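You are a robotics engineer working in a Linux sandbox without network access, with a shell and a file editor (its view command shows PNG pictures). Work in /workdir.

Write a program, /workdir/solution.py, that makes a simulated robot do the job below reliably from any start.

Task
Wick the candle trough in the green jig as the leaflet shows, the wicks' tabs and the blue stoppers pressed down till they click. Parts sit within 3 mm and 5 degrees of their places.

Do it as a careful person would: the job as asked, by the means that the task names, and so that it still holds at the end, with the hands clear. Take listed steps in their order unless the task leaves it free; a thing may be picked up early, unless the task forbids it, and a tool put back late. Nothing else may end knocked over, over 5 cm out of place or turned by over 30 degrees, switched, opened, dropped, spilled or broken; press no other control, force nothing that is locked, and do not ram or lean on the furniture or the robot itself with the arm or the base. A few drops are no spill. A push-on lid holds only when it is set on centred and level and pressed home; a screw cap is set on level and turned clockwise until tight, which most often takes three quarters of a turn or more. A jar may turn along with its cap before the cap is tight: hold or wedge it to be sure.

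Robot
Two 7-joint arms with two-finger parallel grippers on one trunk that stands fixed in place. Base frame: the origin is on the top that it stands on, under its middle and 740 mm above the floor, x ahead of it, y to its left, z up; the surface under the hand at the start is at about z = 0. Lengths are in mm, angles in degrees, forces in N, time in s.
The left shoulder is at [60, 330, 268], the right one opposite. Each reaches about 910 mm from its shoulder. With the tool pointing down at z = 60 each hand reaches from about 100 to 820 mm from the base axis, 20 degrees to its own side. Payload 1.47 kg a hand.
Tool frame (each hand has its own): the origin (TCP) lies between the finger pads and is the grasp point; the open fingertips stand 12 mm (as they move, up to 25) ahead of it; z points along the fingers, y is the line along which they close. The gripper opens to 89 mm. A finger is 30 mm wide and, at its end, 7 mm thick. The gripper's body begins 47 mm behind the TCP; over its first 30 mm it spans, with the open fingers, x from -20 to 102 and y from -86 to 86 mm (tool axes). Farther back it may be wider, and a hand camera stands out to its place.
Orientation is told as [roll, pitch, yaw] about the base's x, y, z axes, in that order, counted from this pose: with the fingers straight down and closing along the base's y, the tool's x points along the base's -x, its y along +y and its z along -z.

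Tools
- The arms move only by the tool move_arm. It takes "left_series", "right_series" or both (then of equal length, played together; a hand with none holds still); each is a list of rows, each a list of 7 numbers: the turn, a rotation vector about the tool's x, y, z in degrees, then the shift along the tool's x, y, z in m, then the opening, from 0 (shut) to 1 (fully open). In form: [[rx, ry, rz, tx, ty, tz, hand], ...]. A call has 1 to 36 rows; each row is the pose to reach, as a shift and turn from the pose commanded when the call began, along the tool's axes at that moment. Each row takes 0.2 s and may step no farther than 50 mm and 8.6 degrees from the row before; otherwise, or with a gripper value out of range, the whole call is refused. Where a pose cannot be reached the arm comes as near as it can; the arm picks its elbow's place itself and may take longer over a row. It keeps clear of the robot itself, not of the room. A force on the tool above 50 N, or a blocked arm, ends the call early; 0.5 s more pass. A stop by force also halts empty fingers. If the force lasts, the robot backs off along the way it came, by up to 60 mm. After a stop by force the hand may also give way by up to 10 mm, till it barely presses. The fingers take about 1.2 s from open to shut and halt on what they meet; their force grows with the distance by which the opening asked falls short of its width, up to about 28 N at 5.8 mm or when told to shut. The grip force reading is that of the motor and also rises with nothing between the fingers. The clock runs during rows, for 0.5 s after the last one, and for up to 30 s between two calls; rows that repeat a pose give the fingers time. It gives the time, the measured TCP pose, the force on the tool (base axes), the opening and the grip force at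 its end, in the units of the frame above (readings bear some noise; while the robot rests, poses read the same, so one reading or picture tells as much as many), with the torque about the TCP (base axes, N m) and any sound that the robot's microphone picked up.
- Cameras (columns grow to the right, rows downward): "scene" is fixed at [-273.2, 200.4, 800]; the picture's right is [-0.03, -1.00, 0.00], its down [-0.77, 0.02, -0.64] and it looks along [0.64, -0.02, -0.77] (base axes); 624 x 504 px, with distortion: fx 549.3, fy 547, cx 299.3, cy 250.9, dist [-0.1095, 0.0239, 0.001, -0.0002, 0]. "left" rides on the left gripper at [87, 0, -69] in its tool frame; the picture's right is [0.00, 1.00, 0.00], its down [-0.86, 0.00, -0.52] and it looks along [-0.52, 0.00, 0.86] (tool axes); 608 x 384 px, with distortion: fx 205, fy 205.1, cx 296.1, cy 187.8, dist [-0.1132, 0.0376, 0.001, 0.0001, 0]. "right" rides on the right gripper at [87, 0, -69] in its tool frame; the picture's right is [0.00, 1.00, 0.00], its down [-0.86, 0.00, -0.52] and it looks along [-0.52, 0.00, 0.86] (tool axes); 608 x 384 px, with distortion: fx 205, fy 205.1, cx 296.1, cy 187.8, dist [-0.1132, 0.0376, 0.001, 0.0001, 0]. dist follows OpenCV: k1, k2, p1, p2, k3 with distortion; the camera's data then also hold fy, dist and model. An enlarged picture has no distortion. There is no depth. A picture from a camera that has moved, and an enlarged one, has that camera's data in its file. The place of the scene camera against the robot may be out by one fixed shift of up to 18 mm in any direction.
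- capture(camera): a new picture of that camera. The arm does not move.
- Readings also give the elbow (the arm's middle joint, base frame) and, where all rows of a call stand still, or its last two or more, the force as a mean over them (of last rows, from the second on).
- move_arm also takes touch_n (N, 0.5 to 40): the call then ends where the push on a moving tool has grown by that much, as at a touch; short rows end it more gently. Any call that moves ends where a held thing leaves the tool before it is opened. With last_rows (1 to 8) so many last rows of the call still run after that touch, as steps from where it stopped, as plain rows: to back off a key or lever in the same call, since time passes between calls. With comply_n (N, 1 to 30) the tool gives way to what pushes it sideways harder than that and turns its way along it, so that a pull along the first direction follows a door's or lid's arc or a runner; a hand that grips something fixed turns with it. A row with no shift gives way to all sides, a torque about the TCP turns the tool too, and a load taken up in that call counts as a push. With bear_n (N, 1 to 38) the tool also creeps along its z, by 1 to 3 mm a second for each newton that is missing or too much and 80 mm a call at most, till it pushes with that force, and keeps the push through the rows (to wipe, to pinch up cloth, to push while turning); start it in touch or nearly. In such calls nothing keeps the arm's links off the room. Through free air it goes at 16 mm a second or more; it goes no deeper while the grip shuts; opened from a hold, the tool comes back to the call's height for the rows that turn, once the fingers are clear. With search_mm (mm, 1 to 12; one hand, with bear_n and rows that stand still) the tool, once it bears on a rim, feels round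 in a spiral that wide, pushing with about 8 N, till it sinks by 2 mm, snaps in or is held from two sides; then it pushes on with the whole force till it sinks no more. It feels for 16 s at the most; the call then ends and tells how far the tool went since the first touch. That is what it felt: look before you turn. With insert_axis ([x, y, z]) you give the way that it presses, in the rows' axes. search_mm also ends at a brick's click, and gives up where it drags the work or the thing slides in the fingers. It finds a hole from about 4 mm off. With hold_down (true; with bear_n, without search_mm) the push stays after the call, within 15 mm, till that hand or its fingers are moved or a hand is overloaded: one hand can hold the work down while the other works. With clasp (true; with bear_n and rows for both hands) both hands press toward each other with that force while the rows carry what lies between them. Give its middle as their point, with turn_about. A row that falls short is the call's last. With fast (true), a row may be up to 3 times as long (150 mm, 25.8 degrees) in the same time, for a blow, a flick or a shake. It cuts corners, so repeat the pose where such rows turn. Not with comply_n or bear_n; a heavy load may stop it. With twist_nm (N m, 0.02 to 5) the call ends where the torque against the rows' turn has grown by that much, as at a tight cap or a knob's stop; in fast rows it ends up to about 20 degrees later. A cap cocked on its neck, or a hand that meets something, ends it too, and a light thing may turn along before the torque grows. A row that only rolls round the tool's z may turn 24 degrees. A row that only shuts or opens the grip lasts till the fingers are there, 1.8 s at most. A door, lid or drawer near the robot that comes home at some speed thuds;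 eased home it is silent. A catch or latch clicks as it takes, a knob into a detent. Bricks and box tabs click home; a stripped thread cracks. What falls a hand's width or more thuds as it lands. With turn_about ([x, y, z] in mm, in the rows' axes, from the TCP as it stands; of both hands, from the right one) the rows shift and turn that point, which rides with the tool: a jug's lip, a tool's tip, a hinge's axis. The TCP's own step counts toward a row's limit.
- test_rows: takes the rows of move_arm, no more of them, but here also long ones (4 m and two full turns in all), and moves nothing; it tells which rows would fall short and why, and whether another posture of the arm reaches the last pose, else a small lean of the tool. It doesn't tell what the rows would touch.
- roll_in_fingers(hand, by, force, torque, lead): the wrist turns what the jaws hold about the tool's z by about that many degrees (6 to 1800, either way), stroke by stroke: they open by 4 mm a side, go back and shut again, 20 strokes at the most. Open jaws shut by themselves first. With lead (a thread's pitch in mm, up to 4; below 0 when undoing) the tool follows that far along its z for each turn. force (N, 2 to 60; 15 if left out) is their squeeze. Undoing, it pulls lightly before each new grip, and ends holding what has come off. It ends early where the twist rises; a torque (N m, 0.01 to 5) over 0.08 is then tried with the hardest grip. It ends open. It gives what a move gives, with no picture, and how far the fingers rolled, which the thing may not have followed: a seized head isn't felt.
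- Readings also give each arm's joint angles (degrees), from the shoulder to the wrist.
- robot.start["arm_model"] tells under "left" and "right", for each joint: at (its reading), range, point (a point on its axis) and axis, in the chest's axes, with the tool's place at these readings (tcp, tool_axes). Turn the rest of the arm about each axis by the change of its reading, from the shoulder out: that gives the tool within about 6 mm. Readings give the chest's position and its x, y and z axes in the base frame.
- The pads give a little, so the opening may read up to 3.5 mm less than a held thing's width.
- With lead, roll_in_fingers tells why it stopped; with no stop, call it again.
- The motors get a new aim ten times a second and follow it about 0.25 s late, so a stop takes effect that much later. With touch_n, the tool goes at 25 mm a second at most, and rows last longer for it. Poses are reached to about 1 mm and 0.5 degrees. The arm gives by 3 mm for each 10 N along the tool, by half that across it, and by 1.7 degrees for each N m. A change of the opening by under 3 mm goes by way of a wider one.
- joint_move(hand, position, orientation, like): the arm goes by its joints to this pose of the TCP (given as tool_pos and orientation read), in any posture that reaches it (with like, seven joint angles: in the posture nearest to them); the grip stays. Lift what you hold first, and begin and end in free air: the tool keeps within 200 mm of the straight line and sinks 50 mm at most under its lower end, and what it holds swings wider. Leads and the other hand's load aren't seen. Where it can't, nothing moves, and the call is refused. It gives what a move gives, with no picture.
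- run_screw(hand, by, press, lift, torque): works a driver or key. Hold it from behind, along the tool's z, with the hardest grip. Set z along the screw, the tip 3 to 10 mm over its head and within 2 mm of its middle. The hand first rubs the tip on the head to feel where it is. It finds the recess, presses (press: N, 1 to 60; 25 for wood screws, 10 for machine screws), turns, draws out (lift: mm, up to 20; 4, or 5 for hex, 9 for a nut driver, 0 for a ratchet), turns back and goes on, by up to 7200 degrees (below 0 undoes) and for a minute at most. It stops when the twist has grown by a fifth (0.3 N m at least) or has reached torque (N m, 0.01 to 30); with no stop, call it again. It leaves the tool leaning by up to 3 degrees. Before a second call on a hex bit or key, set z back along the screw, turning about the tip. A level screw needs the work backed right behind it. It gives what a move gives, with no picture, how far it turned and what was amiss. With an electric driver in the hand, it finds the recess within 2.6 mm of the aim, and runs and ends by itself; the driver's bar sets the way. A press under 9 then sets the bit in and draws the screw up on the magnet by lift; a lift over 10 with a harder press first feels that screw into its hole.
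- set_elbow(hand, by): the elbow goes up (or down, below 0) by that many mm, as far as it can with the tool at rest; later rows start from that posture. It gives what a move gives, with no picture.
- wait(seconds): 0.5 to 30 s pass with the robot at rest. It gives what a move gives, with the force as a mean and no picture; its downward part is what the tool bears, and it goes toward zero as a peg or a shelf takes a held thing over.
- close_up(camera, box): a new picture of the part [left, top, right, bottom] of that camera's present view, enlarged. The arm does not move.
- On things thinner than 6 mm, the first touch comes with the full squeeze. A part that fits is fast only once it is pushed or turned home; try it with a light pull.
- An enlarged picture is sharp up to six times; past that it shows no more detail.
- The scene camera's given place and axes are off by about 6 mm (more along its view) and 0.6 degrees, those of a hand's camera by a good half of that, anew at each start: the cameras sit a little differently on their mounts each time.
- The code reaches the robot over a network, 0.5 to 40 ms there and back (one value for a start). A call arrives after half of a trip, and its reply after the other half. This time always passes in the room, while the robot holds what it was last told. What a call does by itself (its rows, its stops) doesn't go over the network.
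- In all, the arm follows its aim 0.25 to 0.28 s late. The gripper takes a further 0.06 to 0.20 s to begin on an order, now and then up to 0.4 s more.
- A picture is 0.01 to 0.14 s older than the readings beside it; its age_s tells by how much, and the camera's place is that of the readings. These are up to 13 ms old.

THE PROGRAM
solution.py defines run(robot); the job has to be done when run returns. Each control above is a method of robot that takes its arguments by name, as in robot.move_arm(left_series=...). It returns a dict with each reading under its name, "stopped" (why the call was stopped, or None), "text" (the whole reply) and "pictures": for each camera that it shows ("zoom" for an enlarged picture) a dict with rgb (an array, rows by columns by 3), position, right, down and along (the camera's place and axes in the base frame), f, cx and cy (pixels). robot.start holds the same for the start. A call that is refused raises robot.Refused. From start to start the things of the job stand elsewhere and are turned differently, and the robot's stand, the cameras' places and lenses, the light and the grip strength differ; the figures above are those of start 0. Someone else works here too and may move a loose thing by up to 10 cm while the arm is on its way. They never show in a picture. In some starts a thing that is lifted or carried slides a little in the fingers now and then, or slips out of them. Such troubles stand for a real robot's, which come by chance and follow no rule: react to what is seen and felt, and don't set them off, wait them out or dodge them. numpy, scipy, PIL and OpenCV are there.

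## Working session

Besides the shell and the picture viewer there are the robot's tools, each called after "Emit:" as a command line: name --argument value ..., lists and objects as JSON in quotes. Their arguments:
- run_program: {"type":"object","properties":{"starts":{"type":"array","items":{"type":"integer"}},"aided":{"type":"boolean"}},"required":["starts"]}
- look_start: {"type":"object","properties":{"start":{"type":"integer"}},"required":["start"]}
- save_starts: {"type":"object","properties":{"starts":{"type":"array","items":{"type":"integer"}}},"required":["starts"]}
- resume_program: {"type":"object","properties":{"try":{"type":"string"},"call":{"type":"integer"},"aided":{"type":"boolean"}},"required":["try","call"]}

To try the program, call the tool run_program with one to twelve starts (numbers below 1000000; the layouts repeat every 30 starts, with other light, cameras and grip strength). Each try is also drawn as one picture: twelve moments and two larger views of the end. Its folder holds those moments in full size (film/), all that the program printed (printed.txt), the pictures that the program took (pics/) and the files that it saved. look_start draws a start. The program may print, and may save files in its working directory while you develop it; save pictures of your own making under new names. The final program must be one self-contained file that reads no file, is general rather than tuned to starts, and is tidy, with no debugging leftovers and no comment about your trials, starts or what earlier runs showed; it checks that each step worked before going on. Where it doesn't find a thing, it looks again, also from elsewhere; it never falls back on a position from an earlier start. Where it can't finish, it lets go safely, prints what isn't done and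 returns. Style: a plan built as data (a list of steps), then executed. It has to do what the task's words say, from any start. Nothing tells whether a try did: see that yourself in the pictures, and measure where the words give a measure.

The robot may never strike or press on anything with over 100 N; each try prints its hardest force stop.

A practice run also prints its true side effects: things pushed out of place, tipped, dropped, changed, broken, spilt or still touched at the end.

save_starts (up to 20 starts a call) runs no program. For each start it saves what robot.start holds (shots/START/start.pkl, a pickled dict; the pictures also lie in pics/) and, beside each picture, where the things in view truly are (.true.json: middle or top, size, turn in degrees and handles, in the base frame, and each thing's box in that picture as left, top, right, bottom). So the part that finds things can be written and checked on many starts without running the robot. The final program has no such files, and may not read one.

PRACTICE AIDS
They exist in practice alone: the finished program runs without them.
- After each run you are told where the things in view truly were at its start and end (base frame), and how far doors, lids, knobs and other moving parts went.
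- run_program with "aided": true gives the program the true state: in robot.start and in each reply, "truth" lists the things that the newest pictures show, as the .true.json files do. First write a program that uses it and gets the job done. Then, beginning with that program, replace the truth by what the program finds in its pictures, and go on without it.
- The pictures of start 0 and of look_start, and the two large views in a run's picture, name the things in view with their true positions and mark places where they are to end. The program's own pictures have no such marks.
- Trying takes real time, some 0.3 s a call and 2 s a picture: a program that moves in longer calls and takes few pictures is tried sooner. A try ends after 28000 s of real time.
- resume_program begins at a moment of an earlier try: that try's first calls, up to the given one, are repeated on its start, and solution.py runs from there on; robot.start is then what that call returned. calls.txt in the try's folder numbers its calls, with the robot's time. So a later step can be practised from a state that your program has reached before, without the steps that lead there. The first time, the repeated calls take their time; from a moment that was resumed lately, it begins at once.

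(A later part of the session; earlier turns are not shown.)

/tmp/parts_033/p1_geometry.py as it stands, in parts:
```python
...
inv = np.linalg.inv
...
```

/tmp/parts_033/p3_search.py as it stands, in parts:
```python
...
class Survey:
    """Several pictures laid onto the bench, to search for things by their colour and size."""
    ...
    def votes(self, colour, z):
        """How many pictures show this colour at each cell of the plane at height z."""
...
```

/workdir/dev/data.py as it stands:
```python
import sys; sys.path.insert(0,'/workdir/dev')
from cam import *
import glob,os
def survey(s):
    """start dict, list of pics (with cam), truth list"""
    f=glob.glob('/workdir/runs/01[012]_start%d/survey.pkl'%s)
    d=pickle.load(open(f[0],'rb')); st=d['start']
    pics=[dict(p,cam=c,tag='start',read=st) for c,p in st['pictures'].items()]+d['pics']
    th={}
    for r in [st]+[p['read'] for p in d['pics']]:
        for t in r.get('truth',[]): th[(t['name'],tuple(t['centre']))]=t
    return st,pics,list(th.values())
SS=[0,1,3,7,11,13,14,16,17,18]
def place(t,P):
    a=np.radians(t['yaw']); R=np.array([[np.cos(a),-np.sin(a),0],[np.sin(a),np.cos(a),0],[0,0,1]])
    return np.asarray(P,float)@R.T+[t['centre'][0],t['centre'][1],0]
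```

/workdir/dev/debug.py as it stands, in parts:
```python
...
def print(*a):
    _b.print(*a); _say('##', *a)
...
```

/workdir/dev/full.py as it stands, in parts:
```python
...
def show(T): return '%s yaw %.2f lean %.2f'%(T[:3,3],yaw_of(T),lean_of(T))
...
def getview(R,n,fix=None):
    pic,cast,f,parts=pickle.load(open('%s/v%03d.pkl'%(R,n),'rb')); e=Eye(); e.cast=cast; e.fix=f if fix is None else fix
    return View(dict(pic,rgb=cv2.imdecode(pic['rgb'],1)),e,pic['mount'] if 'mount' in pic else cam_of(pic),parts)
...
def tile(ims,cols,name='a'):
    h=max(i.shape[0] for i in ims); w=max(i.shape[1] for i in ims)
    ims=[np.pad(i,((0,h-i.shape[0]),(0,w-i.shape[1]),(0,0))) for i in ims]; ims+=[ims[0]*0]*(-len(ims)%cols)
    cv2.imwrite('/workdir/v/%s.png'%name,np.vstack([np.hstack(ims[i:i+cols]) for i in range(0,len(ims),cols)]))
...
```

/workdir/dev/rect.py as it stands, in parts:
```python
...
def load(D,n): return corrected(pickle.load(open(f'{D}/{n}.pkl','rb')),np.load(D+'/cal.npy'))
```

Emit:
run_program --starts '[31,43,46,48,34,35,45,37,41,32,42,47]' --aided true

```text
start 31: the program ran to its end; ended at 833 s after 565 calls; force stops 0; side effects: none; picture: runs/033_start31/film.png
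truly, at the start (base frame, mm): candle trough middle [169.0, 25.0, 23.0], turned -29.0 degrees; centring bar middle [-12.0, -117.0, 16.0], turned -49.0 degrees; trough wick middle [542.0, -268.0, 51.0], turned -65.0 degrees; wick stopper middle [232.0, -387.0, 18.0], turned -7.0 degrees; trough wick middle [561.0, -309.0, 51.0], turned -65.0 degrees; wick stopper middle [276.0, -394.0, 18.0], turned -7.0 degrees; trough wick middle [580.0, -350.0, 51.0], turned -65.0 degrees; wick stopper middle [321.0, -401.0, 18.0], turned -7.0 degrees; leaflet middle [548.0, 20.0, 133.0], turned -48.0 degrees; stopper holder middle [276.0, -394.0, 7.0], turned -9.0 degrees; wick holder middle [561.0, -309.0, 7.0], turned -65.0 degrees
truly, at the end (base frame, mm): candle trough middle [292.0, -168.0, 35.0], turned -45.0 degrees; centring bar middle [292.0, -168.0, 62.0], turned -45.0 degrees; trough wick middle [292.0, -168.0, 62.0], turned -135.0 degrees; wick stopper middle [292.0, -168.0, 70.0], turned -2.0 degrees; trough wick middle [331.0, -207.0, 62.0], turned -104.0 degrees; wick stopper middle [253.0, -129.0, 70.0], turned -9.0 degrees; trough wick middle [253.0, -129.0, 62.0], turned -15.0 degrees; wick stopper middle [331.0, -207.0, 70.0], turned 0.0 degrees; stopper holder middle [276.0, -394.0, 7.0], turned -9.0 degrees; leaflet middle [548.0, 20.0, 133.0], turned -48.0 degrees; bar rest middle [-22.0, -126.0, 6.0], turned -49.0 degrees; wick holder middle [559.0, -309.0, 7.0], turned -65.0 degrees
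the wick left the fingers; trying again
the wick left the fingers; trying again
DROPPED wick; trying again
DROPPED stopper; trying again
The trough is wicked.
real time 1246

start 43: the program ran to its end; ended at 730 s after 254 calls; force stops 7, the hardest at 56 N; side effects: none; picture: runs/033_start43/film.png
truly, at the start (base frame, mm): candle trough middle [111.0, 80.0, 23.0], turned -61.0 degrees; centring bar middle [10.0, -139.0, 16.0], turned -41.0 degrees; trough wick middle [518.0, -329.0, 51.0], turned -53.0 degrees; wick stopper middle [415.0, -383.0, 18.0], turned -53.0 degrees; trough wick middle [544.0, -365.0, 51.0], turned -53.0 degrees; wick stopper middle [440.0, -420.0, 18.0], turned -53.0 degrees; trough wick middle [571.0, -401.0, 51.0], turned -53.0 degrees; wick stopper middle [466.0, -457.0, 18.0], turned -53.0 degrees; leaflet middle [489.0, -36.0, 133.0], turned -32.0 degrees; stopper holder middle [440.0, -420.0, 7.0], turned -55.0 degrees; wick holder middle [544.0, -365.0, 7.0], turned -53.0 degrees
truly, at the end (base frame, mm): candle trough middle [111.0, 80.0, 23.0], turned -61.0 degrees; centring bar middle [10.0, -139.0, 16.0], turned -41.0 degrees; trough wick middle [518.0, -329.0, 51.0], turned -53.0 degrees; wick stopper middle [415.0, -383.0, 18.0], turned -53.0 degrees; trough wick middle [544.0, -365.0, 51.0], turned -53.0 degrees; wick stopper middle [440.0, -420.0, 18.0], turned -53.0 degrees; trough wick middle [571.0, -401.0, 51.0], turned -53.0 degrees; wick stopper middle [466.0, -457.0, 18.0], turned -53.0 degrees; leaflet middle [489.0, -36.0, 133.0], turned -32.0 degrees; bar rest middle [2.0, -149.0, 6.0], turned -41.0 degrees
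the right camera can't make out the jig; trying again
no hand can take the trough and seat it; trying again
no hand can take the trough and seat it; trying again
no hand can take the trough and seat it; trying again
no hand can take the trough and seat it; trying again
no hand can take the trough and seat it; trying again
no hand can take the trough and seat it; trying again
no hand can take the trough and seat it; trying again
no hand can take the trough and seat it; trying again
no hand can take the trough and seat it; trying again
no hand can take the trough and seat it; trying again
no hand can take the trough and seat it; trying again
no hand can take the trough and seat it; trying again
no hand can take the trough and seat it; trying again
Stopped, as the trough could not be put in. Not done: trough, wick, wick, wick, bar, stopper, stopper, stopper
real time 2945

start 46: the program ran to its end; ended at 921 s after 595 calls; force stops 0; side effects: none; picture: runs/033_start46/film.png
truly, at the start (base frame, mm): candle trough middle [460.0, 275.0, 23.0], turned -140.0 degrees; centring bar middle [389.0, 429.0, 16.0], turned -140.0 degrees; trough wick middle [136.0, -97.0, 51.0], turned -143.0 degrees; wick stopper middle [-5.0, 112.0, 18.0], turned -136.0 degrees; trough wick middle [100.0, -124.0, 51.0], turned -143.0 degrees; wick stopper middle [-38.0, 82.0, 18.0], turned -136.0 degrees; trough wick middle [64.0, -151.0, 51.0], turned -143.0 degrees; wick stopper middle [-72.0, 52.0, 18.0], turned -136.0 degrees; leaflet middle [469.0, -37.0, 133.0], turned -146.0 degrees; bar rest middle [381.0, 439.0, 6.0], turned -140.0 degrees; wick holder middle [100.0, -124.0, 7.0], turned -143.0 degrees
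truly, at the end (base frame, mm): candle trough middle [257.0, 132.0, 35.0], turned -135.0 degrees; centring bar middle [256.0, 132.0, 62.0], turned -135.0 degrees; trough wick middle [218.0, 93.0, 62.0], turned -104.0 degrees; wick stopper middle [256.0, 132.0, 70.0], turned -73.0 degrees; trough wick middle [257.0, 132.0, 62.0], turned -105.0 degrees; wick stopper middle [295.0, 171.0, 70.0], turned -47.0 degrees; trough wick middle [295.0, 171.0, 62.0], turned -75.0 degrees; wick stopper middle [218.0, 93.0, 70.0], turned 132.0 degrees; leaflet middle [469.0, -37.0, 133.0], turned -146.0 degrees; stopper holder middle [-39.0, 82.0, 7.0], turned -138.0 degrees; wick holder middle [100.0, -123.0, 7.0], turned -144.0 degrees; bar rest middle [381.0, 439.0, 6.0], turned -140.0 degrees
DROPPED wick; trying again
DROPPED stopper; trying again
the fingers met something on the way to the stopper; trying again
The trough is wicked.
real time 1420

start 48: the program ran to its end; ended at 857 s after 537 calls; force stops 0; side effects: none; picture: runs/033_start48/film.png
truly, at the start (base frame, mm): candle trough middle [256.0, 507.0, 23.0], turned -77.0 degrees; centring bar middle [83.0, 509.0, 16.0], turned -63.0 degrees; trough wick middle [214.0, -97.0, 51.0], turned -84.0 degrees; wick stopper middle [114.0, 38.0, 18.0], turned -88.0 degrees; trough wick middle [219.0, -141.0, 51.0], turned -84.0 degrees; wick stopper middle [114.0, -7.0, 18.0], turned -88.0 degrees; trough wick middle [223.0, -186.0, 51.0], turned -84.0 degrees; leaflet middle [466.0, 100.0, 133.0], turned -73.0 degrees; wick holder middle [219.0, -141.0, 7.0], turned -84.0 degrees; stopper holder middle [114.0, -7.0, 7.0], turned -91.0 degrees
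truly, at the end (base frame, mm): candle trough middle [188.0, 175.0, 35.0], turned 90.0 degrees; centring bar middle [188.0, 175.0, 62.0], turned 90.0 degrees; trough wick middle [188.0, 175.0, 62.0], turned -60.0 degrees; wick stopper middle [188.0, 175.0, 70.0], turned -77.0 degrees; trough wick middle [188.0, 230.0, 62.0], turned -59.0 degrees; wick stopper middle [188.0, 230.0, 70.0], turned -109.0 degrees; trough wick middle [188.0, 120.0, 62.0], turned 94.0 degrees; wick stopper middle [188.0, 120.0, 70.0], turned -18.0 degrees; stopper holder middle [113.0, -7.0, 7.0], turned -91.0 degrees; leaflet middle [466.0, 100.0, 133.0], turned -73.0 degrees; wick holder middle [218.0, -142.0, 7.0], turned -84.0 degrees; bar rest middle [71.0, 503.0, 6.0], turned -63.0 degrees
DROPPED wick; trying again
DROPPED stopper; trying again
The trough is wicked.
real time 1412

start 34: the program ran to its end; ended at 715 s after 490 calls; force stops 0; side effects: none; picture: runs/033_start34/film.png
truly, at the start (base frame, mm): candle trough middle [556.0, 303.0, 23.0], turned -110.0 degrees; centring bar middle [336.0, 450.0, 16.0], turned -121.0 degrees; trough wick middle [246.0, 45.0, 51.0], turned -159.0 degrees; wick stopper middle [123.0, 202.0, 18.0], turned -104.0 degrees; trough wick middle [204.0, 29.0, 51.0], turned -159.0 degrees; wick stopper middle [111.0, 159.0, 18.0], turned -104.0 degrees; trough wick middle [162.0, 13.0, 51.0], turned -159.0 degrees; wick stopper middle [99.0, 116.0, 18.0], turned -104.0 degrees; leaflet middle [520.0, -28.0, 133.0], turned -143.0 degrees; bar rest middle [325.0, 457.0, 6.0], turned -121.0 degrees; wick holder middle [204.0, 29.0, 7.0], turned -159.0 degrees
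truly, at the end (base frame, mm): candle trough middle [328.0, 203.0, 35.0], turned -135.0 degrees; centring bar middle [327.0, 203.0, 62.0], turned -135.0 degrees; trough wick middle [289.0, 164.0, 62.0], turned -165.0 degrees; wick stopper middle [327.0, 203.0, 70.0], turned -129.0 degrees; trough wick middle [328.0, 203.0, 62.0], turned -170.0 degrees; wick stopper middle [366.0, 241.0, 70.0], turned -99.0 degrees; trough wick middle [366.0, 242.0, 62.0], turned -105.0 degrees; wick stopper middle [288.0, 164.0, 70.0], turned -29.0 degrees; wick holder middle [204.0, 30.0, 7.0], turned -159.0 degrees; stopper holder middle [111.0, 158.0, 7.0], turned -106.0 degrees; leaflet middle [520.0, -28.0, 133.0], turned -143.0 degrees; bar rest middle [325.0, 457.0, 6.0], turned -121.0 degrees
DROPPED wick; trying again
DROPPED stopper; trying again
The trough is wicked.
real time 1070

start 35: the program ran to its end; ended at 868 s after 562 calls; force stops 0; side effects: none; picture: runs/033_start35/film.png
truly, at the start (base frame, mm): candle trough middle [606.0, 388.0, 23.0], turned -150.0 degrees; centring bar middle [354.0, 448.0, 16.0], turned -136.0 degrees; trough wick middle [255.0, 25.0, 51.0], turned -124.0 degrees; wick stopper middle [148.0, 216.0, 18.0], turned -112.0 degrees; trough wick middle [231.0, -12.0, 51.0], turned -124.0 degrees; wick stopper middle [130.0, 175.0, 18.0], turned -112.0 degrees; trough wick middle [206.0, -50.0, 51.0], turned -124.0 degrees; wick stopper middle [112.0, 134.0, 18.0], turned -112.0 degrees; leaflet middle [610.0, 29.0, 133.0], turned -132.0 degrees; bar rest middle [345.0, 458.0, 6.0], turned -136.0 degrees; wick holder middle [231.0, -12.0, 7.0], turned -124.0 degrees
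truly, at the end (base frame, mm): candle trough middle [328.0, 203.0, 35.0], turned -135.0 degrees; centring bar middle [328.0, 203.0, 62.0], turned -135.0 degrees; trough wick middle [328.0, 203.0, 62.0], turned -135.0 degrees; wick stopper middle [328.0, 203.0, 70.0], turned -107.0 degrees; trough wick middle [367.0, 242.0, 62.0], turned -135.0 degrees; wick stopper middle [367.0, 242.0, 70.0], turned 167.0 degrees; trough wick middle [289.0, 164.0, 62.0], turned -81.0 degrees; wick stopper middle [289.0, 164.0, 70.0], turned -90.0 degrees; stopper holder middle [130.0, 174.0, 7.0], turned -114.0 degrees; wick holder middle [230.0, -12.0, 7.0], turned -124.0 degrees; leaflet middle [610.0, 29.0, 133.0], turned -132.0 degrees; bar rest middle [345.0, 457.0, 6.0], turned -136.0 degrees
DROPPED wick; trying again
the wick left the fingers; trying again
DROPPED stopper; trying again
The trough is wicked.
real time 1309

start 45: the program ran to its end; ended at 766 s after 509 calls; force stops 0; side effects: none; picture: runs/033_start45/film.png
truly, at the start (base frame, mm): candle trough middle [539.0, 342.0, 23.0], turned -128.0 degrees; centring bar middle [464.0, 491.0, 16.0], turned -120.0 degrees; trough wick middle [341.0, 36.0, 51.0], turned -142.0 degrees; wick stopper middle [186.0, 199.0, 18.0], turned -143.0 degrees; trough wick middle [306.0, 9.0, 51.0], turned -142.0 degrees; wick stopper middle [148.0, 173.0, 18.0], turned -143.0 degrees; trough wick middle [270.0, -19.0, 51.0], turned -142.0 degrees; wick stopper middle [111.0, 148.0, 18.0], turned -143.0 degrees; leaflet middle [551.0, -20.0, 133.0], turned -129.0 degrees; wick holder middle [306.0, 9.0, 7.0], turned -142.0 degrees; bar rest middle [452.0, 498.0, 6.0], turned -120.0 degrees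; stopper holder middle [148.0, 173.0, 7.0], turned -145.0 degrees
truly, at the end (base frame, mm): candle trough middle [328.0, 203.0, 35.0], turned -135.0 degrees; centring bar middle [328.0, 203.0, 62.0], turned -135.0 degrees; trough wick middle [328.0, 203.0, 62.0], turned -135.0 degrees; wick stopper middle [328.0, 203.0, 70.0], turned -156.0 degrees; trough wick middle [367.0, 242.0, 62.0], turned -135.0 degrees; wick stopper middle [367.0, 242.0, 70.0], turned -150.0 degrees; trough wick middle [289.0, 164.0, 62.0], turned 179.0 degrees; wick stopper middle [289.0, 164.0, 70.0], turned -15.0 degrees; wick holder middle [305.0, 8.0, 7.0], turned -142.0 degrees; stopper holder middle [149.0, 173.0, 7.0], turned -145.0 degrees; leaflet middle [551.0, -20.0, 133.0], turned -129.0 degrees; bar rest middle [452.0, 498.0, 6.0], turned -120.0 degrees
DROPPED wick; trying again
the fingers met something on the way to the wick; trying again
DROPPED stopper; trying again
The trough is wicked.
real time 1157

start 37: the program ran to its end; ended at 925 s after 625 calls; force stops 0; side effects: none; picture: runs/033_start37/film.png
truly, at the start (base frame, mm): candle trough middle [431.0, 208.0, 23.0], turned -134.0 degrees; centring bar middle [256.0, 272.0, 16.0], turned -144.0 degrees; trough wick middle [111.0, -140.0, 51.0], turned -171.0 degrees; wick stopper middle [-65.0, -82.0, 18.0], turned -135.0 degrees; trough wick middle [66.0, -148.0, 51.0], turned -171.0 degrees; wick stopper middle [-99.0, -113.0, 18.0], turned -135.0 degrees; trough wick middle [22.0, -155.0, 51.0], turned -171.0 degrees; wick stopper middle [-132.0, -143.0, 18.0], turned -135.0 degrees; leaflet middle [429.0, -54.0, 133.0], turned -133.0 degrees; bar rest middle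 [248.0, 282.0, 6.0], turned -144.0 degrees; wick holder middle [66.0, -148.0, 7.0], turned -171.0 degrees
truly, at the end (base frame, mm): candle trough middle [186.0, 62.0, 35.0], turned -135.0 degrees; centring bar middle [186.0, 62.0, 62.0], turned -135.0 degrees; trough wick middle [186.0, 62.0, 62.0], turned -135.0 degrees; wick stopper middle [147.0, 23.0, 70.0], turned -107.0 degrees; trough wick middle [147.0, 22.0, 62.0], turned 77.0 degrees; wick stopper middle [186.0, 62.0, 70.0], turned 171.0 degrees; trough wick middle [225.0, 101.0, 62.0], turned -134.0 degrees; wick stopper middle [225.0, 101.0, 70.0], turned 169.0 degrees; leaflet middle [429.0, -54.0, 133.0], turned -133.0 degrees; wick holder middle [66.0, -147.0, 7.0], turned -170.0 degrees; bar rest middle [248.0, 282.0, 6.0], turned -144.0 degrees; stopper holder middle [-98.0, -113.0, 7.0], turned -137.0 degrees
DROPPED wick; trying again
the wick left the fingers; trying again
DROPPED stopper; trying again
The trough is wicked.
real time 1467

start 41: the program ran to its end; ended at 729 s after 488 calls; force stops 0; side effects: none; picture: runs/033_start41/film.png
truly, at the start (base frame, mm): candle trough middle [537.0, 310.0, 23.0], turned -146.0 degrees; centring bar middle [353.0, 418.0, 16.0], turned -142.0 degrees; trough wick middle [237.0, -48.0, 51.0], turned -131.0 degrees; wick stopper middle [169.0, 131.0, 18.0], turned -99.0 degrees; trough wick middle [207.0, -81.0, 51.0], turned -131.0 degrees; wick stopper middle [160.0, 87.0, 18.0], turned -99.0 degrees; trough wick middle [177.0, -115.0, 51.0], turned -131.0 degrees; wick stopper middle [151.0, 43.0, 18.0], turned -99.0 degrees; leaflet middle [593.0, 56.0, 133.0], turned -137.0 degrees; bar rest middle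 [344.0, 428.0, 6.0], turned -142.0 degrees; wick holder middle [207.0, -81.0, 7.0], turned -131.0 degrees; stopper holder middle [160.0, 87.0, 7.0], turned -102.0 degrees
truly, at the end (base frame, mm): candle trough middle [327.0, 202.0, 35.0], turned -135.0 degrees; centring bar middle [328.0, 202.0, 62.0], turned -135.0 degrees; trough wick middle [327.0, 202.0, 62.0], turned -134.0 degrees; wick stopper middle [289.0, 164.0, 70.0], turned 2.0 degrees; trough wick middle [289.0, 163.0, 62.0], turned 84.0 degrees; wick stopper middle [328.0, 202.0, 70.0], turned -40.0 degrees; trough wick middle [366.0, 241.0, 62.0], turned -75.0 degrees; wick stopper middle [367.0, 241.0, 70.0], turned -40.0 degrees; stopper holder middle [160.0, 88.0, 7.0], turned -101.0 degrees; leaflet middle [593.0, 56.0, 133.0], turned -137.0 degrees; bar rest middle [344.0, 428.0, 6.0], turned -142.0 degrees; wick holder middle [207.0, -82.0, 7.0], turned -131.0 degrees
DROPPED wick; trying again
DROPPED stopper; trying again
The trough is wicked.
real time 1196

start 32: the program ran to its end; ended at 742 s after 500 calls; force stops 0; side effects: none; picture: runs/033_start32/film.png
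truly, at the start (base frame, mm): candle trough middle [576.0, 392.0, 23.0], turned -155.0 degrees; centring bar middle [434.0, 446.0, 16.0], turned -136.0 degrees; trough wick middle [268.0, 47.0, 51.0], turned -141.0 degrees; wick stopper middle [134.0, 235.0, 18.0], turned -107.0 degrees; trough wick middle [234.0, 19.0, 51.0], turned -141.0 degrees; wick stopper middle [119.0, 193.0, 18.0], turned -107.0 degrees; trough wick middle [199.0, -10.0, 51.0], turned -141.0 degrees; wick stopper middle [105.0, 150.0, 18.0], turned -107.0 degrees; bar rest middle [425.0, 455.0, 6.0], turned -136.0 degrees; leaflet middle [554.0, -8.0, 133.0], turned -145.0 degrees; wick holder middle [234.0, 19.0, 7.0], turned -141.0 degrees
truly, at the end (base frame, mm): candle trough middle [327.0, 204.0, 35.0], turned -135.0 degrees; centring bar middle [327.0, 203.0, 62.0], turned -135.0 degrees; trough wick middle [327.0, 204.0, 62.0], turned -137.0 degrees; wick stopper middle [288.0, 164.0, 70.0], turned -138.0 degrees; trough wick middle [289.0, 165.0, 62.0], turned 72.0 degrees; wick stopper middle [327.0, 203.0, 70.0], turned -132.0 degrees; trough wick middle [366.0, 243.0, 62.0], turned -105.0 degrees; wick stopper middle [366.0, 242.0, 70.0], turned -122.0 degrees; wick holder middle [233.0, 20.0, 7.0], turned -141.0 degrees; stopper holder middle [119.0, 192.0, 7.0], turned -109.0 degrees; leaflet middle [554.0, -8.0, 133.0], turned -145.0 degrees; bar rest middle [425.0, 455.0, 6.0], turned -136.0 degrees
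DROPPED wick; trying again
DROPPED stopper; trying again
The trough is wicked.
real time 1140

start 42: the program ran to its end; ended at 703 s after 486 calls; force stops 0; side effects: none; picture: runs/033_start42/film.png
truly, at the start (base frame, mm): candle trough middle [539.0, 353.0, 23.0], turned -132.0 degrees; centring bar middle [456.0, 510.0, 16.0], turned -143.0 degrees; trough wick middle [255.0, -95.0, 51.0], turned -164.0 degrees; wick stopper middle [68.0, 162.0, 18.0], turned -164.0 degrees; trough wick middle [212.0, -107.0, 51.0], turned -164.0 degrees; trough wick middle [168.0, -120.0, 51.0], turned -164.0 degrees; leaflet middle [564.0, 102.0, 133.0], turned -128.0 degrees; wick holder middle [212.0, -107.0, 7.0], turned -164.0 degrees
truly, at the end (base frame, mm): candle trough middle [327.0, 204.0, 35.0], turned -135.0 degrees; centring bar middle [327.0, 203.0, 62.0], turned -135.0 degrees; trough wick middle [289.0, 165.0, 62.0], turned 144.0 degrees; wick stopper middle [327.0, 203.0, 70.0], turned 168.0 degrees; trough wick middle [327.0, 204.0, 62.0], turned -135.0 degrees; wick stopper middle [289.0, 164.0, 70.0], turned -32.0 degrees; trough wick middle [366.0, 242.0, 62.0], turned -105.0 degrees; wick stopper middle [366.0, 242.0, 70.0], turned -95.0 degrees; leaflet middle [564.0, 102.0, 133.0], turned -128.0 degrees; stopper holder middle [23.0, 151.0, 7.0], turned -166.0 degrees; wick holder middle [211.0, -106.0, 7.0], turned -164.0 degrees; bar rest middle [449.0, 520.0, 6.0], turned -143.0 degrees
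DROPPED wick; trying again
DROPPED stopper; trying again
The trough is wicked.
real time 1132

start 47: the program ran to its end; ended at 898 s after 575 calls; force stops 0; side effects: none; picture: runs/033_start47/film.png
truly, at the start (base frame, mm): candle trough middle [339.0, 321.0, 23.0], turned -79.0 degrees; centring bar middle [185.0, 419.0, 16.0], turned -93.0 degrees; trough wick middle [214.0, -141.0, 51.0], turned -55.0 degrees; wick stopper middle [37.0, -110.0, 18.0], turned -72.0 degrees; trough wick middle [240.0, -178.0, 51.0], turned -55.0 degrees; wick stopper middle [49.0, -153.0, 18.0], turned -72.0 degrees; trough wick middle [266.0, -214.0, 51.0], turned -55.0 degrees; wick stopper middle [62.0, -197.0, 18.0], turned -72.0 degrees; leaflet middle [516.0, 49.0, 133.0], turned -86.0 degrees; wick holder middle [240.0, -178.0, 7.0], turned -55.0 degrees
truly, at the end (base frame, mm): candle trough middle [188.0, 76.0, 35.0], turned -90.0 degrees; centring bar middle [188.0, 75.0, 62.0], turned 90.0 degrees; trough wick middle [188.0, 21.0, 62.0], turned -30.0 degrees; wick stopper middle [188.0, 75.0, 70.0], turned -136.0 degrees; trough wick middle [188.0, 76.0, 62.0], turned -31.0 degrees; wick stopper middle [188.0, 20.0, 70.0], turned -42.0 degrees; trough wick middle [188.0, 131.0, 62.0], turned -22.0 degrees; wick stopper middle [188.0, 130.0, 70.0], turned -106.0 degrees; wick holder middle [239.0, -178.0, 7.0], turned -55.0 degrees; stopper holder middle [49.0, -153.0, 7.0], turned -74.0 degrees; leaflet middle [516.0, 49.0, 133.0], turned -86.0 degrees; bar rest middle [172.0, 420.0, 6.0], turned -93.0 degrees
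DROPPED wick; trying again
the stopper left the fingers; trying again
DROPPED stopper; trying again
The trough is wicked.
real time 1382
```

View /workdir/runs/033_start43/film.png

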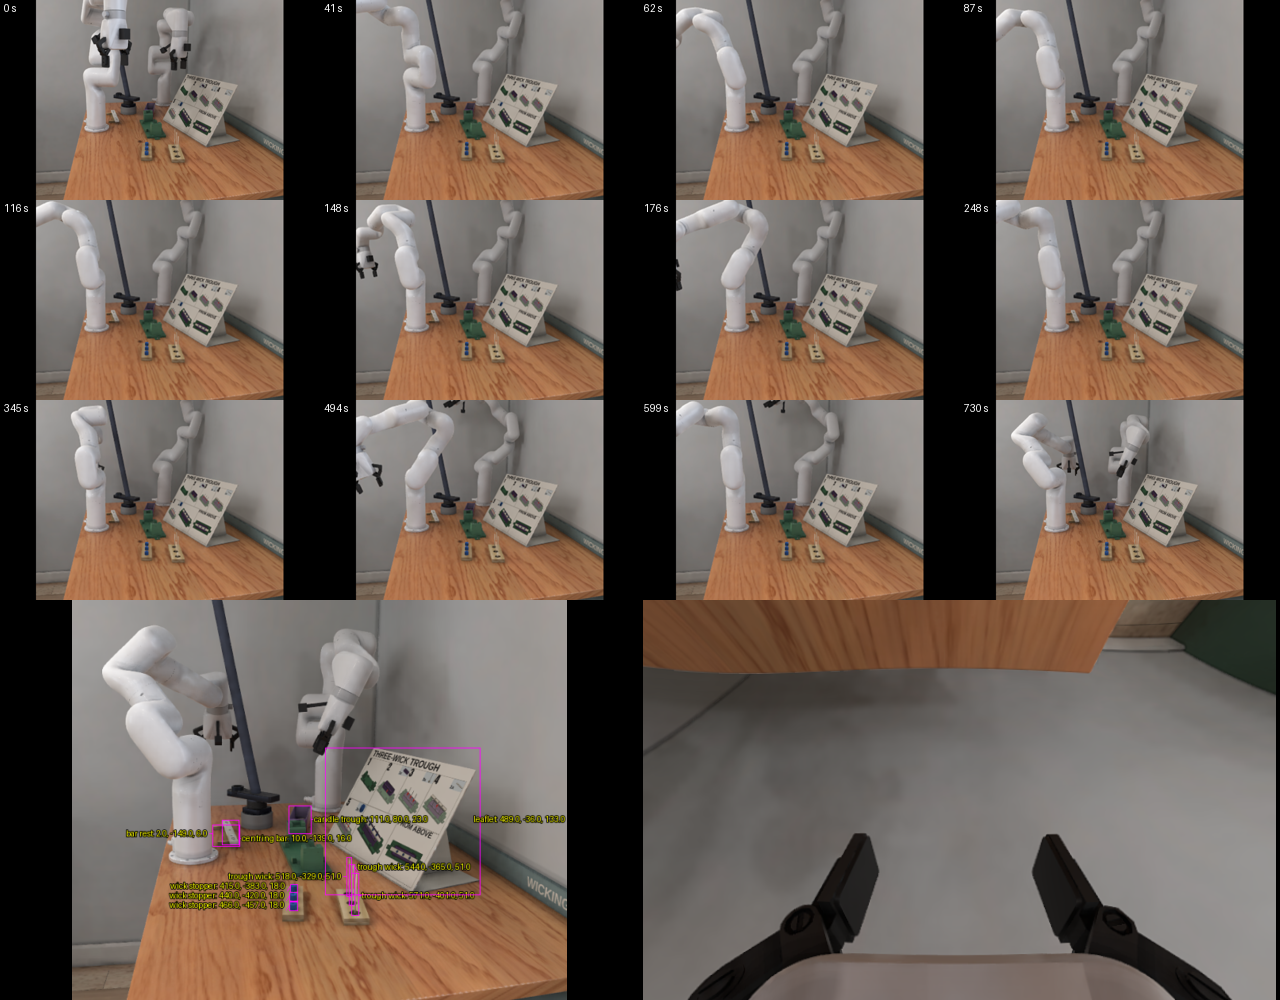

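```bash
cd /workdir && head -60 runs/033_start43/log.txt | cut -c1-260; grep -c STOP runs/033_start43/log.txt; grep -n "leant" runs/033_*/log.txt | cut -c1-260 | head -20
```

```text
   3 1 move_ l t2 [384.8, -68.1, 378.1] [0 0 0] F [-0.2, 1.3, 0.6] w 88.8 n8   
  11 6 move_ l t8 [213.1, -68.7, 451.8] [ 0 45  0] F [0.2, -0.1, -0.1] w 88.8 n8   
  42   fit001 leaflet q0.03 [ 284.03 -246.47    0.  ] y131.6 l0.0 d [0.03 1.53 0.  ] 
  62 ## STEP trough loose ('right', np.float64(-3.0), np.float64(0.0), np.float64(-10.0), np.float64(5.0)) lean 0
  80 11 joint l t36 [26.2, -3.6, 615.0] [-19   7 -30] F [-0.2, -0.3, -0.3] w 88.8 q [  79  -14    2   68   19  114 -118] dq 1   
  82 12 joint l t38 [27.1, 186.0, 767.6] [-48 -18 -44] F [0.6, -0.2, 0.3] w 88.8 q [ 118  -42   -6   64    2  107 -119] dq 2   
  82 13 move_ r t39 [198.2, -519.2, 496.2] [ 0 45  0] F [-0.5, -0.3, -0.5] w 88.9 n1   
  85 14 joint r t41 [-38.7, -720.7, 309.2] [24 -3  1] F [-0.4, -0.4, 0.2] w 88.9 q [-93   6 -10  95  -2 103  75] dq 6   
  87 15 joint r t43 [-446.1, -493.3, 152.6] [  0 -10 -20] F [0.2, -0.2, 0.5] w 88.9 q [-133   27  -38   99   22   70   22] dq 2   
  95 18 joint r t49 [-443.9, -423.3, 210.5] [ 0 15 80] F [-0.1, -0.6, -0.2] w 88.9 q [-131    9  -46  114   25   59  -89] dq 1   
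  99 21 joint r t52 [-460.8, -454.6, 149.0] [  0   0 100] F [-0.5, -0.1, 0.3] w 88.9 q [-129   22  -42  108   18   57  -99] dq 3   
 104 24 joint r t55 [-454.3, -487.8, 279.2] [  0   0 160] F [0.1, -0.9, 0.1] w 88.9 q [-128   15  -40   94   10   75 -150] dq 0   
 110 27 joint r t60 [-458.5, -497.1, 235.2] [-1  4 74] F [0.7, 0.0, -0.3] w 88.9 q [-128   16  -40  100   16   67  -68] dq 2   
 112 28 joint r t62 [-460.2, -501.4, 193.4] [ -7  -1 -12] F [0.0, -0.8, 0.5] w 88.9 q [-129   18  -39  105   21   60   15] dq 3   
 114 29 joint r t64 [-458.6, -498.6, 152.9] [   0  -10 -100] F [0.3, -0.2, 0.3] w 88.9 q [-130   20  -39  110   28   53   97] dq 5   
 118 32 joint r t68 [-411.6, -540.2, 149.1] [  3   6 -78] F [0.1, -0.4, -0.1] w 88.9 q [-137   18  -18  108    0   60  103] dq 4   
 120 33 joint r t69 [-408.3, -572.8, 196.7] [  0  25 -60] F [-0.3, -0.5, 0.5] w 88.9 q [-147   15    5  106  -29   66  111] dq 6   
 126   fit002 jig q0.00 [-456. -488.    0.] y176.0 l0.0 d [-0.  0.  0.] CAL [0. 0. 0.] [0. 0. 0.]
 126 ## the right camera can't make out the jig; trying again
 128 36 move_ r t73 [-408.2, -572.9, 196.4] [  0  25 -60] F [-0.3, -0.6, -0.2] w 88.9 n1   
 130 37 joint r t75 [-418.4, -519.5, 169.8] [  5   6 -72] F [-0.3, -0.8, -0.7] w 88.9 q [-140   16  -18  106   -1   64   95] dq 3   
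 131 38 joint r t76 [-458.8, -469.8, 181.8] [  0 -12 -85] F [0.8, -0.4, -0.1] w 88.9 q [-136   18  -37  106   26   61   80] dq 2   
 136 41 joint r t81 [-465.9, -504.1, 181.4] [  0 -12  55] F [-0.7, 1.0, 0.0] w 88.9 q [-153   27   -8   88   -4   76  -34] dq 4   
 141 44 joint r t84 [-449.7, -546.3, 173.0] [  0 -25  95] F [1.5, 0.4, -0.3] w 88.9 q [-144   27   -5   91  -21   75  -56] dq 2   
 145 47 joint r t87 [-442.9, -507.7, 174.0] [ -1 -19 141] F [-0.6, -0.4, 0.5] w 88.9 q [-142   11  -13  116  -20   48 -103] dq 2   
 147 48 joint r t89 [-397.0, -481.6, 173.2] [   0  -25 -175] F [-0.5, -0.1, 0.7] w 88.9 q [-144   -6  -17  143  -22   20 -148] dq 1   
 149 ## look_round h050 [-456. -488.    0.] 110 4
 152   fit003 jig q0.00 [-600. -568.    6.] y124.0 l0.0 d [0. 0. 0.] 
 154   fit004 jig q0.00 [-516. -628.    6.] y40.0 l0.0 d [0. 0. 0.] 
 159 51 joint r t97 [-399.0, -508.1, 262.3] [  0 -12 160] F [0.2, -1.2, -0.2] w 88.9 q [-140   -4  -15  118  -11   57 -130] dq 7   
 165 54 joint r t101 [-410.7, -481.7, 258.5] [ 7  3 70] F [-0.3, -0.4, 0.4] w 88.9 q [-140   -2  -21  115   -3   59  -49] dq 1   
 167 55 joint r t104 [-423.5, -456.4, 258.4] [ -7   2 -20] F [0.1, -0.5, 0.6] w 88.9 q [-140    0  -28  113    5   61   30] dq 3   
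 169 56 joint r t106 [-436.9, -431.7, 262.2] [   0  -12 -110] F [-0.2, -1.0, -0.6] w 88.9 q [-138    2  -35  111   14   63  111] dq 5   
 174 59 joint r t109 [-389.0, -483.2, 271.7] [ -9   2 -66] F [0.3, -0.6, 1.3] w 88.9 q [-148   -8  -12  120   -4   58   87] dq 0   
 175 60 joint r t110 [-344.7, -529.4, 293.9] [  0  25 -20] F [1.5, 0.6, -0.4] w 88.9 q [-153  -17    7  129  -22   54   64] dq 5   
 181 63 joint r t114 [-386.9, -535.3, 283.6] [17  2 50] F [1.0, 0.0, -0.1] w 88.9 q [-145   -3   -4  114  -18   63  -11] dq 6   
 183 64 joint r t116 [-425.5, -539.2, 261.9] [  0 -12 120] F [0.8, 0.0, 0.4] w 88.9 q [-144   10   -8  100  -11   70  -88] dq 4   
 186 ## look_round h066 [-456. -488.    0.] 200 4
 189   fit005 jig q0.00 [-600. -620.    6.] y56.0 l0.0 d [0. 0. 0.] 
 190   fit006 jig q0.00 [-600. -556.    6.] y116.0 l0.0 d [-0.  0.  0.] 
 195 67 joint r t122 [-355.1, -566.8, 235.9] [  0 -12  95] F [0.2, 1.2, 1.0] w 88.9 q [-138    6   -8  108  -10   72  -57] dq 4   
 200 70 joint r t125 [-312.4, -538.5, 237.3] [  5 -12 139] F [-0.7, -0.5, 0.1] w 88.9 q [-138  -14   -7  133  -15   55  -97] dq 5   
 201 71 joint r t127 [-262.0, -510.4, 218.5] [   0  -25 -175] F [0.4, -0.5, -0.8] w 88.9 q [-145  -34   -1  157  -21   37 -136] dq 4   
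 209 74 joint r t132 [-312.4, -492.0, 226.5] [ 4 10 49] F [-0.7, 0.2, 0.1] w 88.9 q [-139  -21  -16  140   -7   49  -20] dq 3   
 212 75 joint r t135 [-365.3, -473.7, 235.1] [  0 -12 -85] F [-0.2, -0.6, -0.5] w 88.9 q [-139   -6  -27  123   10   61   94] dq 1   
 218 78 joint r t139 [-399.6, -543.8, 235.3] [  0 -12  30] F [0.5, -0.4, -0.4] w 88.9 q [-150   17   -5   93    0   82   -5] dq 5   
 222 ## look_round h080 [-360. -520.    0.] 170 4
 225   fit007 jig q0.00 [-600. -548.    6.] y112.0 l0.0 d [0. 0. 0.] 
 226   fit008 jig q0.00 [-552. -648.    6.] y144.0 l0.0 d [ 0. -0.  0.] 
 231 81 joint r t146 [-406.3, -284.7, 235.0] [  0 -12   5] F [0.1, 0.1, 0.2] w 88.9 q [-145   12  -44  103    6   80  -15] dq 3   
 236 84 joint r t150 [-350.5, -377.7, 218.7] [  0 -25  95] F [-0.3, -0.5, -0.5] w 88.9 q [-152   -6   -9  127  -27   68  -63] dq 5   
 241 87 joint r t154 [-342.4, -307.8, 223.9] [  7   2 -15] F [0.4, -0.4, -0.2] w 88.9 q [-152  -13  -26  130  -14   63   25] dq 3   
 243 88 joint r t156 [-334.7, -241.6, 235.7] [   0  -12 -125] F [-0.5, -0.6, 0.0] w 88.9 q [-157  -20  -38  133   -1   58  112] dq 2   
 249 91 joint r t160 [-365.6, -233.7, 235.8] [  0 -12 -85] F [0.5, 0.3, -0.9] w 88.9 q [-136   -6  -60  119    6   69   67] dq 0   
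 252 ## look_round h093 [-360. -280.    0.] 170 4
 255   fit009 jig q0.00 [-544. -456.    6.] y60.0 l0.0 d [0. 0. 0.] 
 257   fit010 jig q0.00 [-592. -384.    6.] y124.0 l0.0 d [0. 0. 0.] 
 261 94 joint r t167 [-169.4, -435.5, 218.6] [  0 -25 -60] F [-0.7, -0.1, 0.2] w 88.9 q [-150  -41  -22  153   10   73   70] dq 2   
 267 97 joint r t170 [-163.5, -505.6, 235.1] [  0 -12 -20] F [0.1, -0.1, -0.5] w 88.9 q [-150  -31    1  144   10   76   48] dq 4   
 272 100 joint r t174 [-114.8, -565.7, 235.4] [  0 -12  95] F [0.1, -0.8, -0.7] w 88.9 q [-144  -29   19  140    1   76  -42] dq 5   
10
runs/033_start43/log.txt:108:1715 169 joint l t449 [-116.0, 64.7, 305.7] [  -3  -26 -106] F [0.0, 0.5, -0.3] w 88.8 q [ 131  -54   -3  154  -11   55 -154] dq 18  STOP stopped (left hand): the arm was blocked the left upper arm leant on something, up to 45 N ha
runs/033_start43/log.txt:145:2691 223 joint l t658 [-352.6, 241.4, 268.3] [-14   2  99] F [1.1, 0.4, -0.8] w 88.8 q [151   1  18 108  -2  85  89] dq 17  STOP stopped (left hand): the arm was blocked the left wrist leant on something, up to 27 N hardest press o
runs/033_start43/log.txt:149:2891 224 joint l t690 [-227.3, 186.4, 515.4] [  9  17 105] F [0.4, 0.7, -0.5] w 88.8 q [112 -37  28 100   6  98  62] dq 4   the left wrist leant on something, up to 9 N hardest press of base, trunk or arm so far: 42 N stops so far:
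runs/033_start43/log.txt:150:2892 225 joint l t691 [-198.0, 264.0, 554.5] [  3  39 106] F [-0.3, 0.4, 0.7] w 88.8 q [108 -48  40  95  -6 106  64] dq 28  STOP stopped (left hand): the arm was blocked the left wrist leant on something, up to 97 N hardest press o
runs/033_start43/log.txt:151:2895 226 joint l t693 [-45.8, 94.3, 444.6] [ -6  31 102] F [0.8, 0.2, 0.3] w 88.8 q [ 92 -60  21 131  -2  83  30] dq 2   the left wrist leant on something, up to 7 N hardest press of base, trunk or arm so far: 42 N stops so far: 10
```

```bash
cd /workdir && cat > /tmp/s43.py <<'EOF'
exec(open('/workdir/dev/full.py').read())
R='/workdir/runs/033_start43'
d=pickle.load(open(R+'/f001.pkl','rb')); V=[getview(R,k) for k in d['views']]
print(d['views'],[v.eye.cast for v in V])
ims=[np.clip(v.rgb,0,255).astype('u1')[:,:,::-1] for v in V]+[cv2.cvtColor((v.colours['wood']*255).astype('u1'),8) for v in V]
tile([cv2.resize(i,None,fx=.75,fy=.75) for i in [ims[k] for k in (0,4,1,5,2,6,3,7)]],4)
snap=pickle.load(open(R+'/s010.pkl','rb')); print(show(snap['bench']),snap['half'],[inv(w[0])[:3,3] for w in snap['walls']])
for t in snap['things']: print(t['name'],show(t['place']))
S=Survey(V); cv2.imwrite('/workdir/v/b.png',np.clip(S.votes('wood',0)*80,0,255)[::-1,::-1])
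EOF
python /tmp/s43.py
```

```text
[3, 4, 5, 6] [array([0., 0.], dtype=float32), array([0., 0.], dtype=float32), array([0., 0.], dtype=float32), array([0., 0.], dtype=float32)]
[274. -86.   0.] yaw 90.00 lean 0.00 [918. 878.] [array([ 274., 1332.,    0.], dtype=float32), array([-1104.,   -86.,     0.], dtype=float32), array([  274., -1504.,     0.], dtype=float32), array([1652.,  -86.,    0.], dtype=float32)]
leaflet [ 284.03 -246.47    0.  ] yaw 131.55 lean 0.00
jig [-456. -488.    0.] yaw 176.00 lean 0.00
trough [112.  76.   0.] yaw 120.00 lean 0.00
bar [   4. -136.   12.] yaw 140.00 lean 0.00
wick holder [520. 212.   0.] yaw 120.00 lean 0.00
wick [542.5  173.03   6.  ] yaw 120.00 lean 0.00
wick [520. 212.   6.] yaw 120.00 lean 0.00
wick [497.5  250.97   6.  ] yaw 120.00 lean 0.00
stopper holder [-540. -908.    0.] yaw 36.00 lean 0.00
stopper [-576.41 -934.45   14.  ] yaw 36.00 lean 0.00
stopper [-540. -908.   14.] yaw 36.00 lean 0.00
stopper [-503.59 -881.55   14.  ] yaw 36.00 lean 0.00[ WARN:0@1.609] global loadsave.cpp:1063 imwrite_ Unsupported depth image for selected encoder is fallbacked to CV_8U.
```

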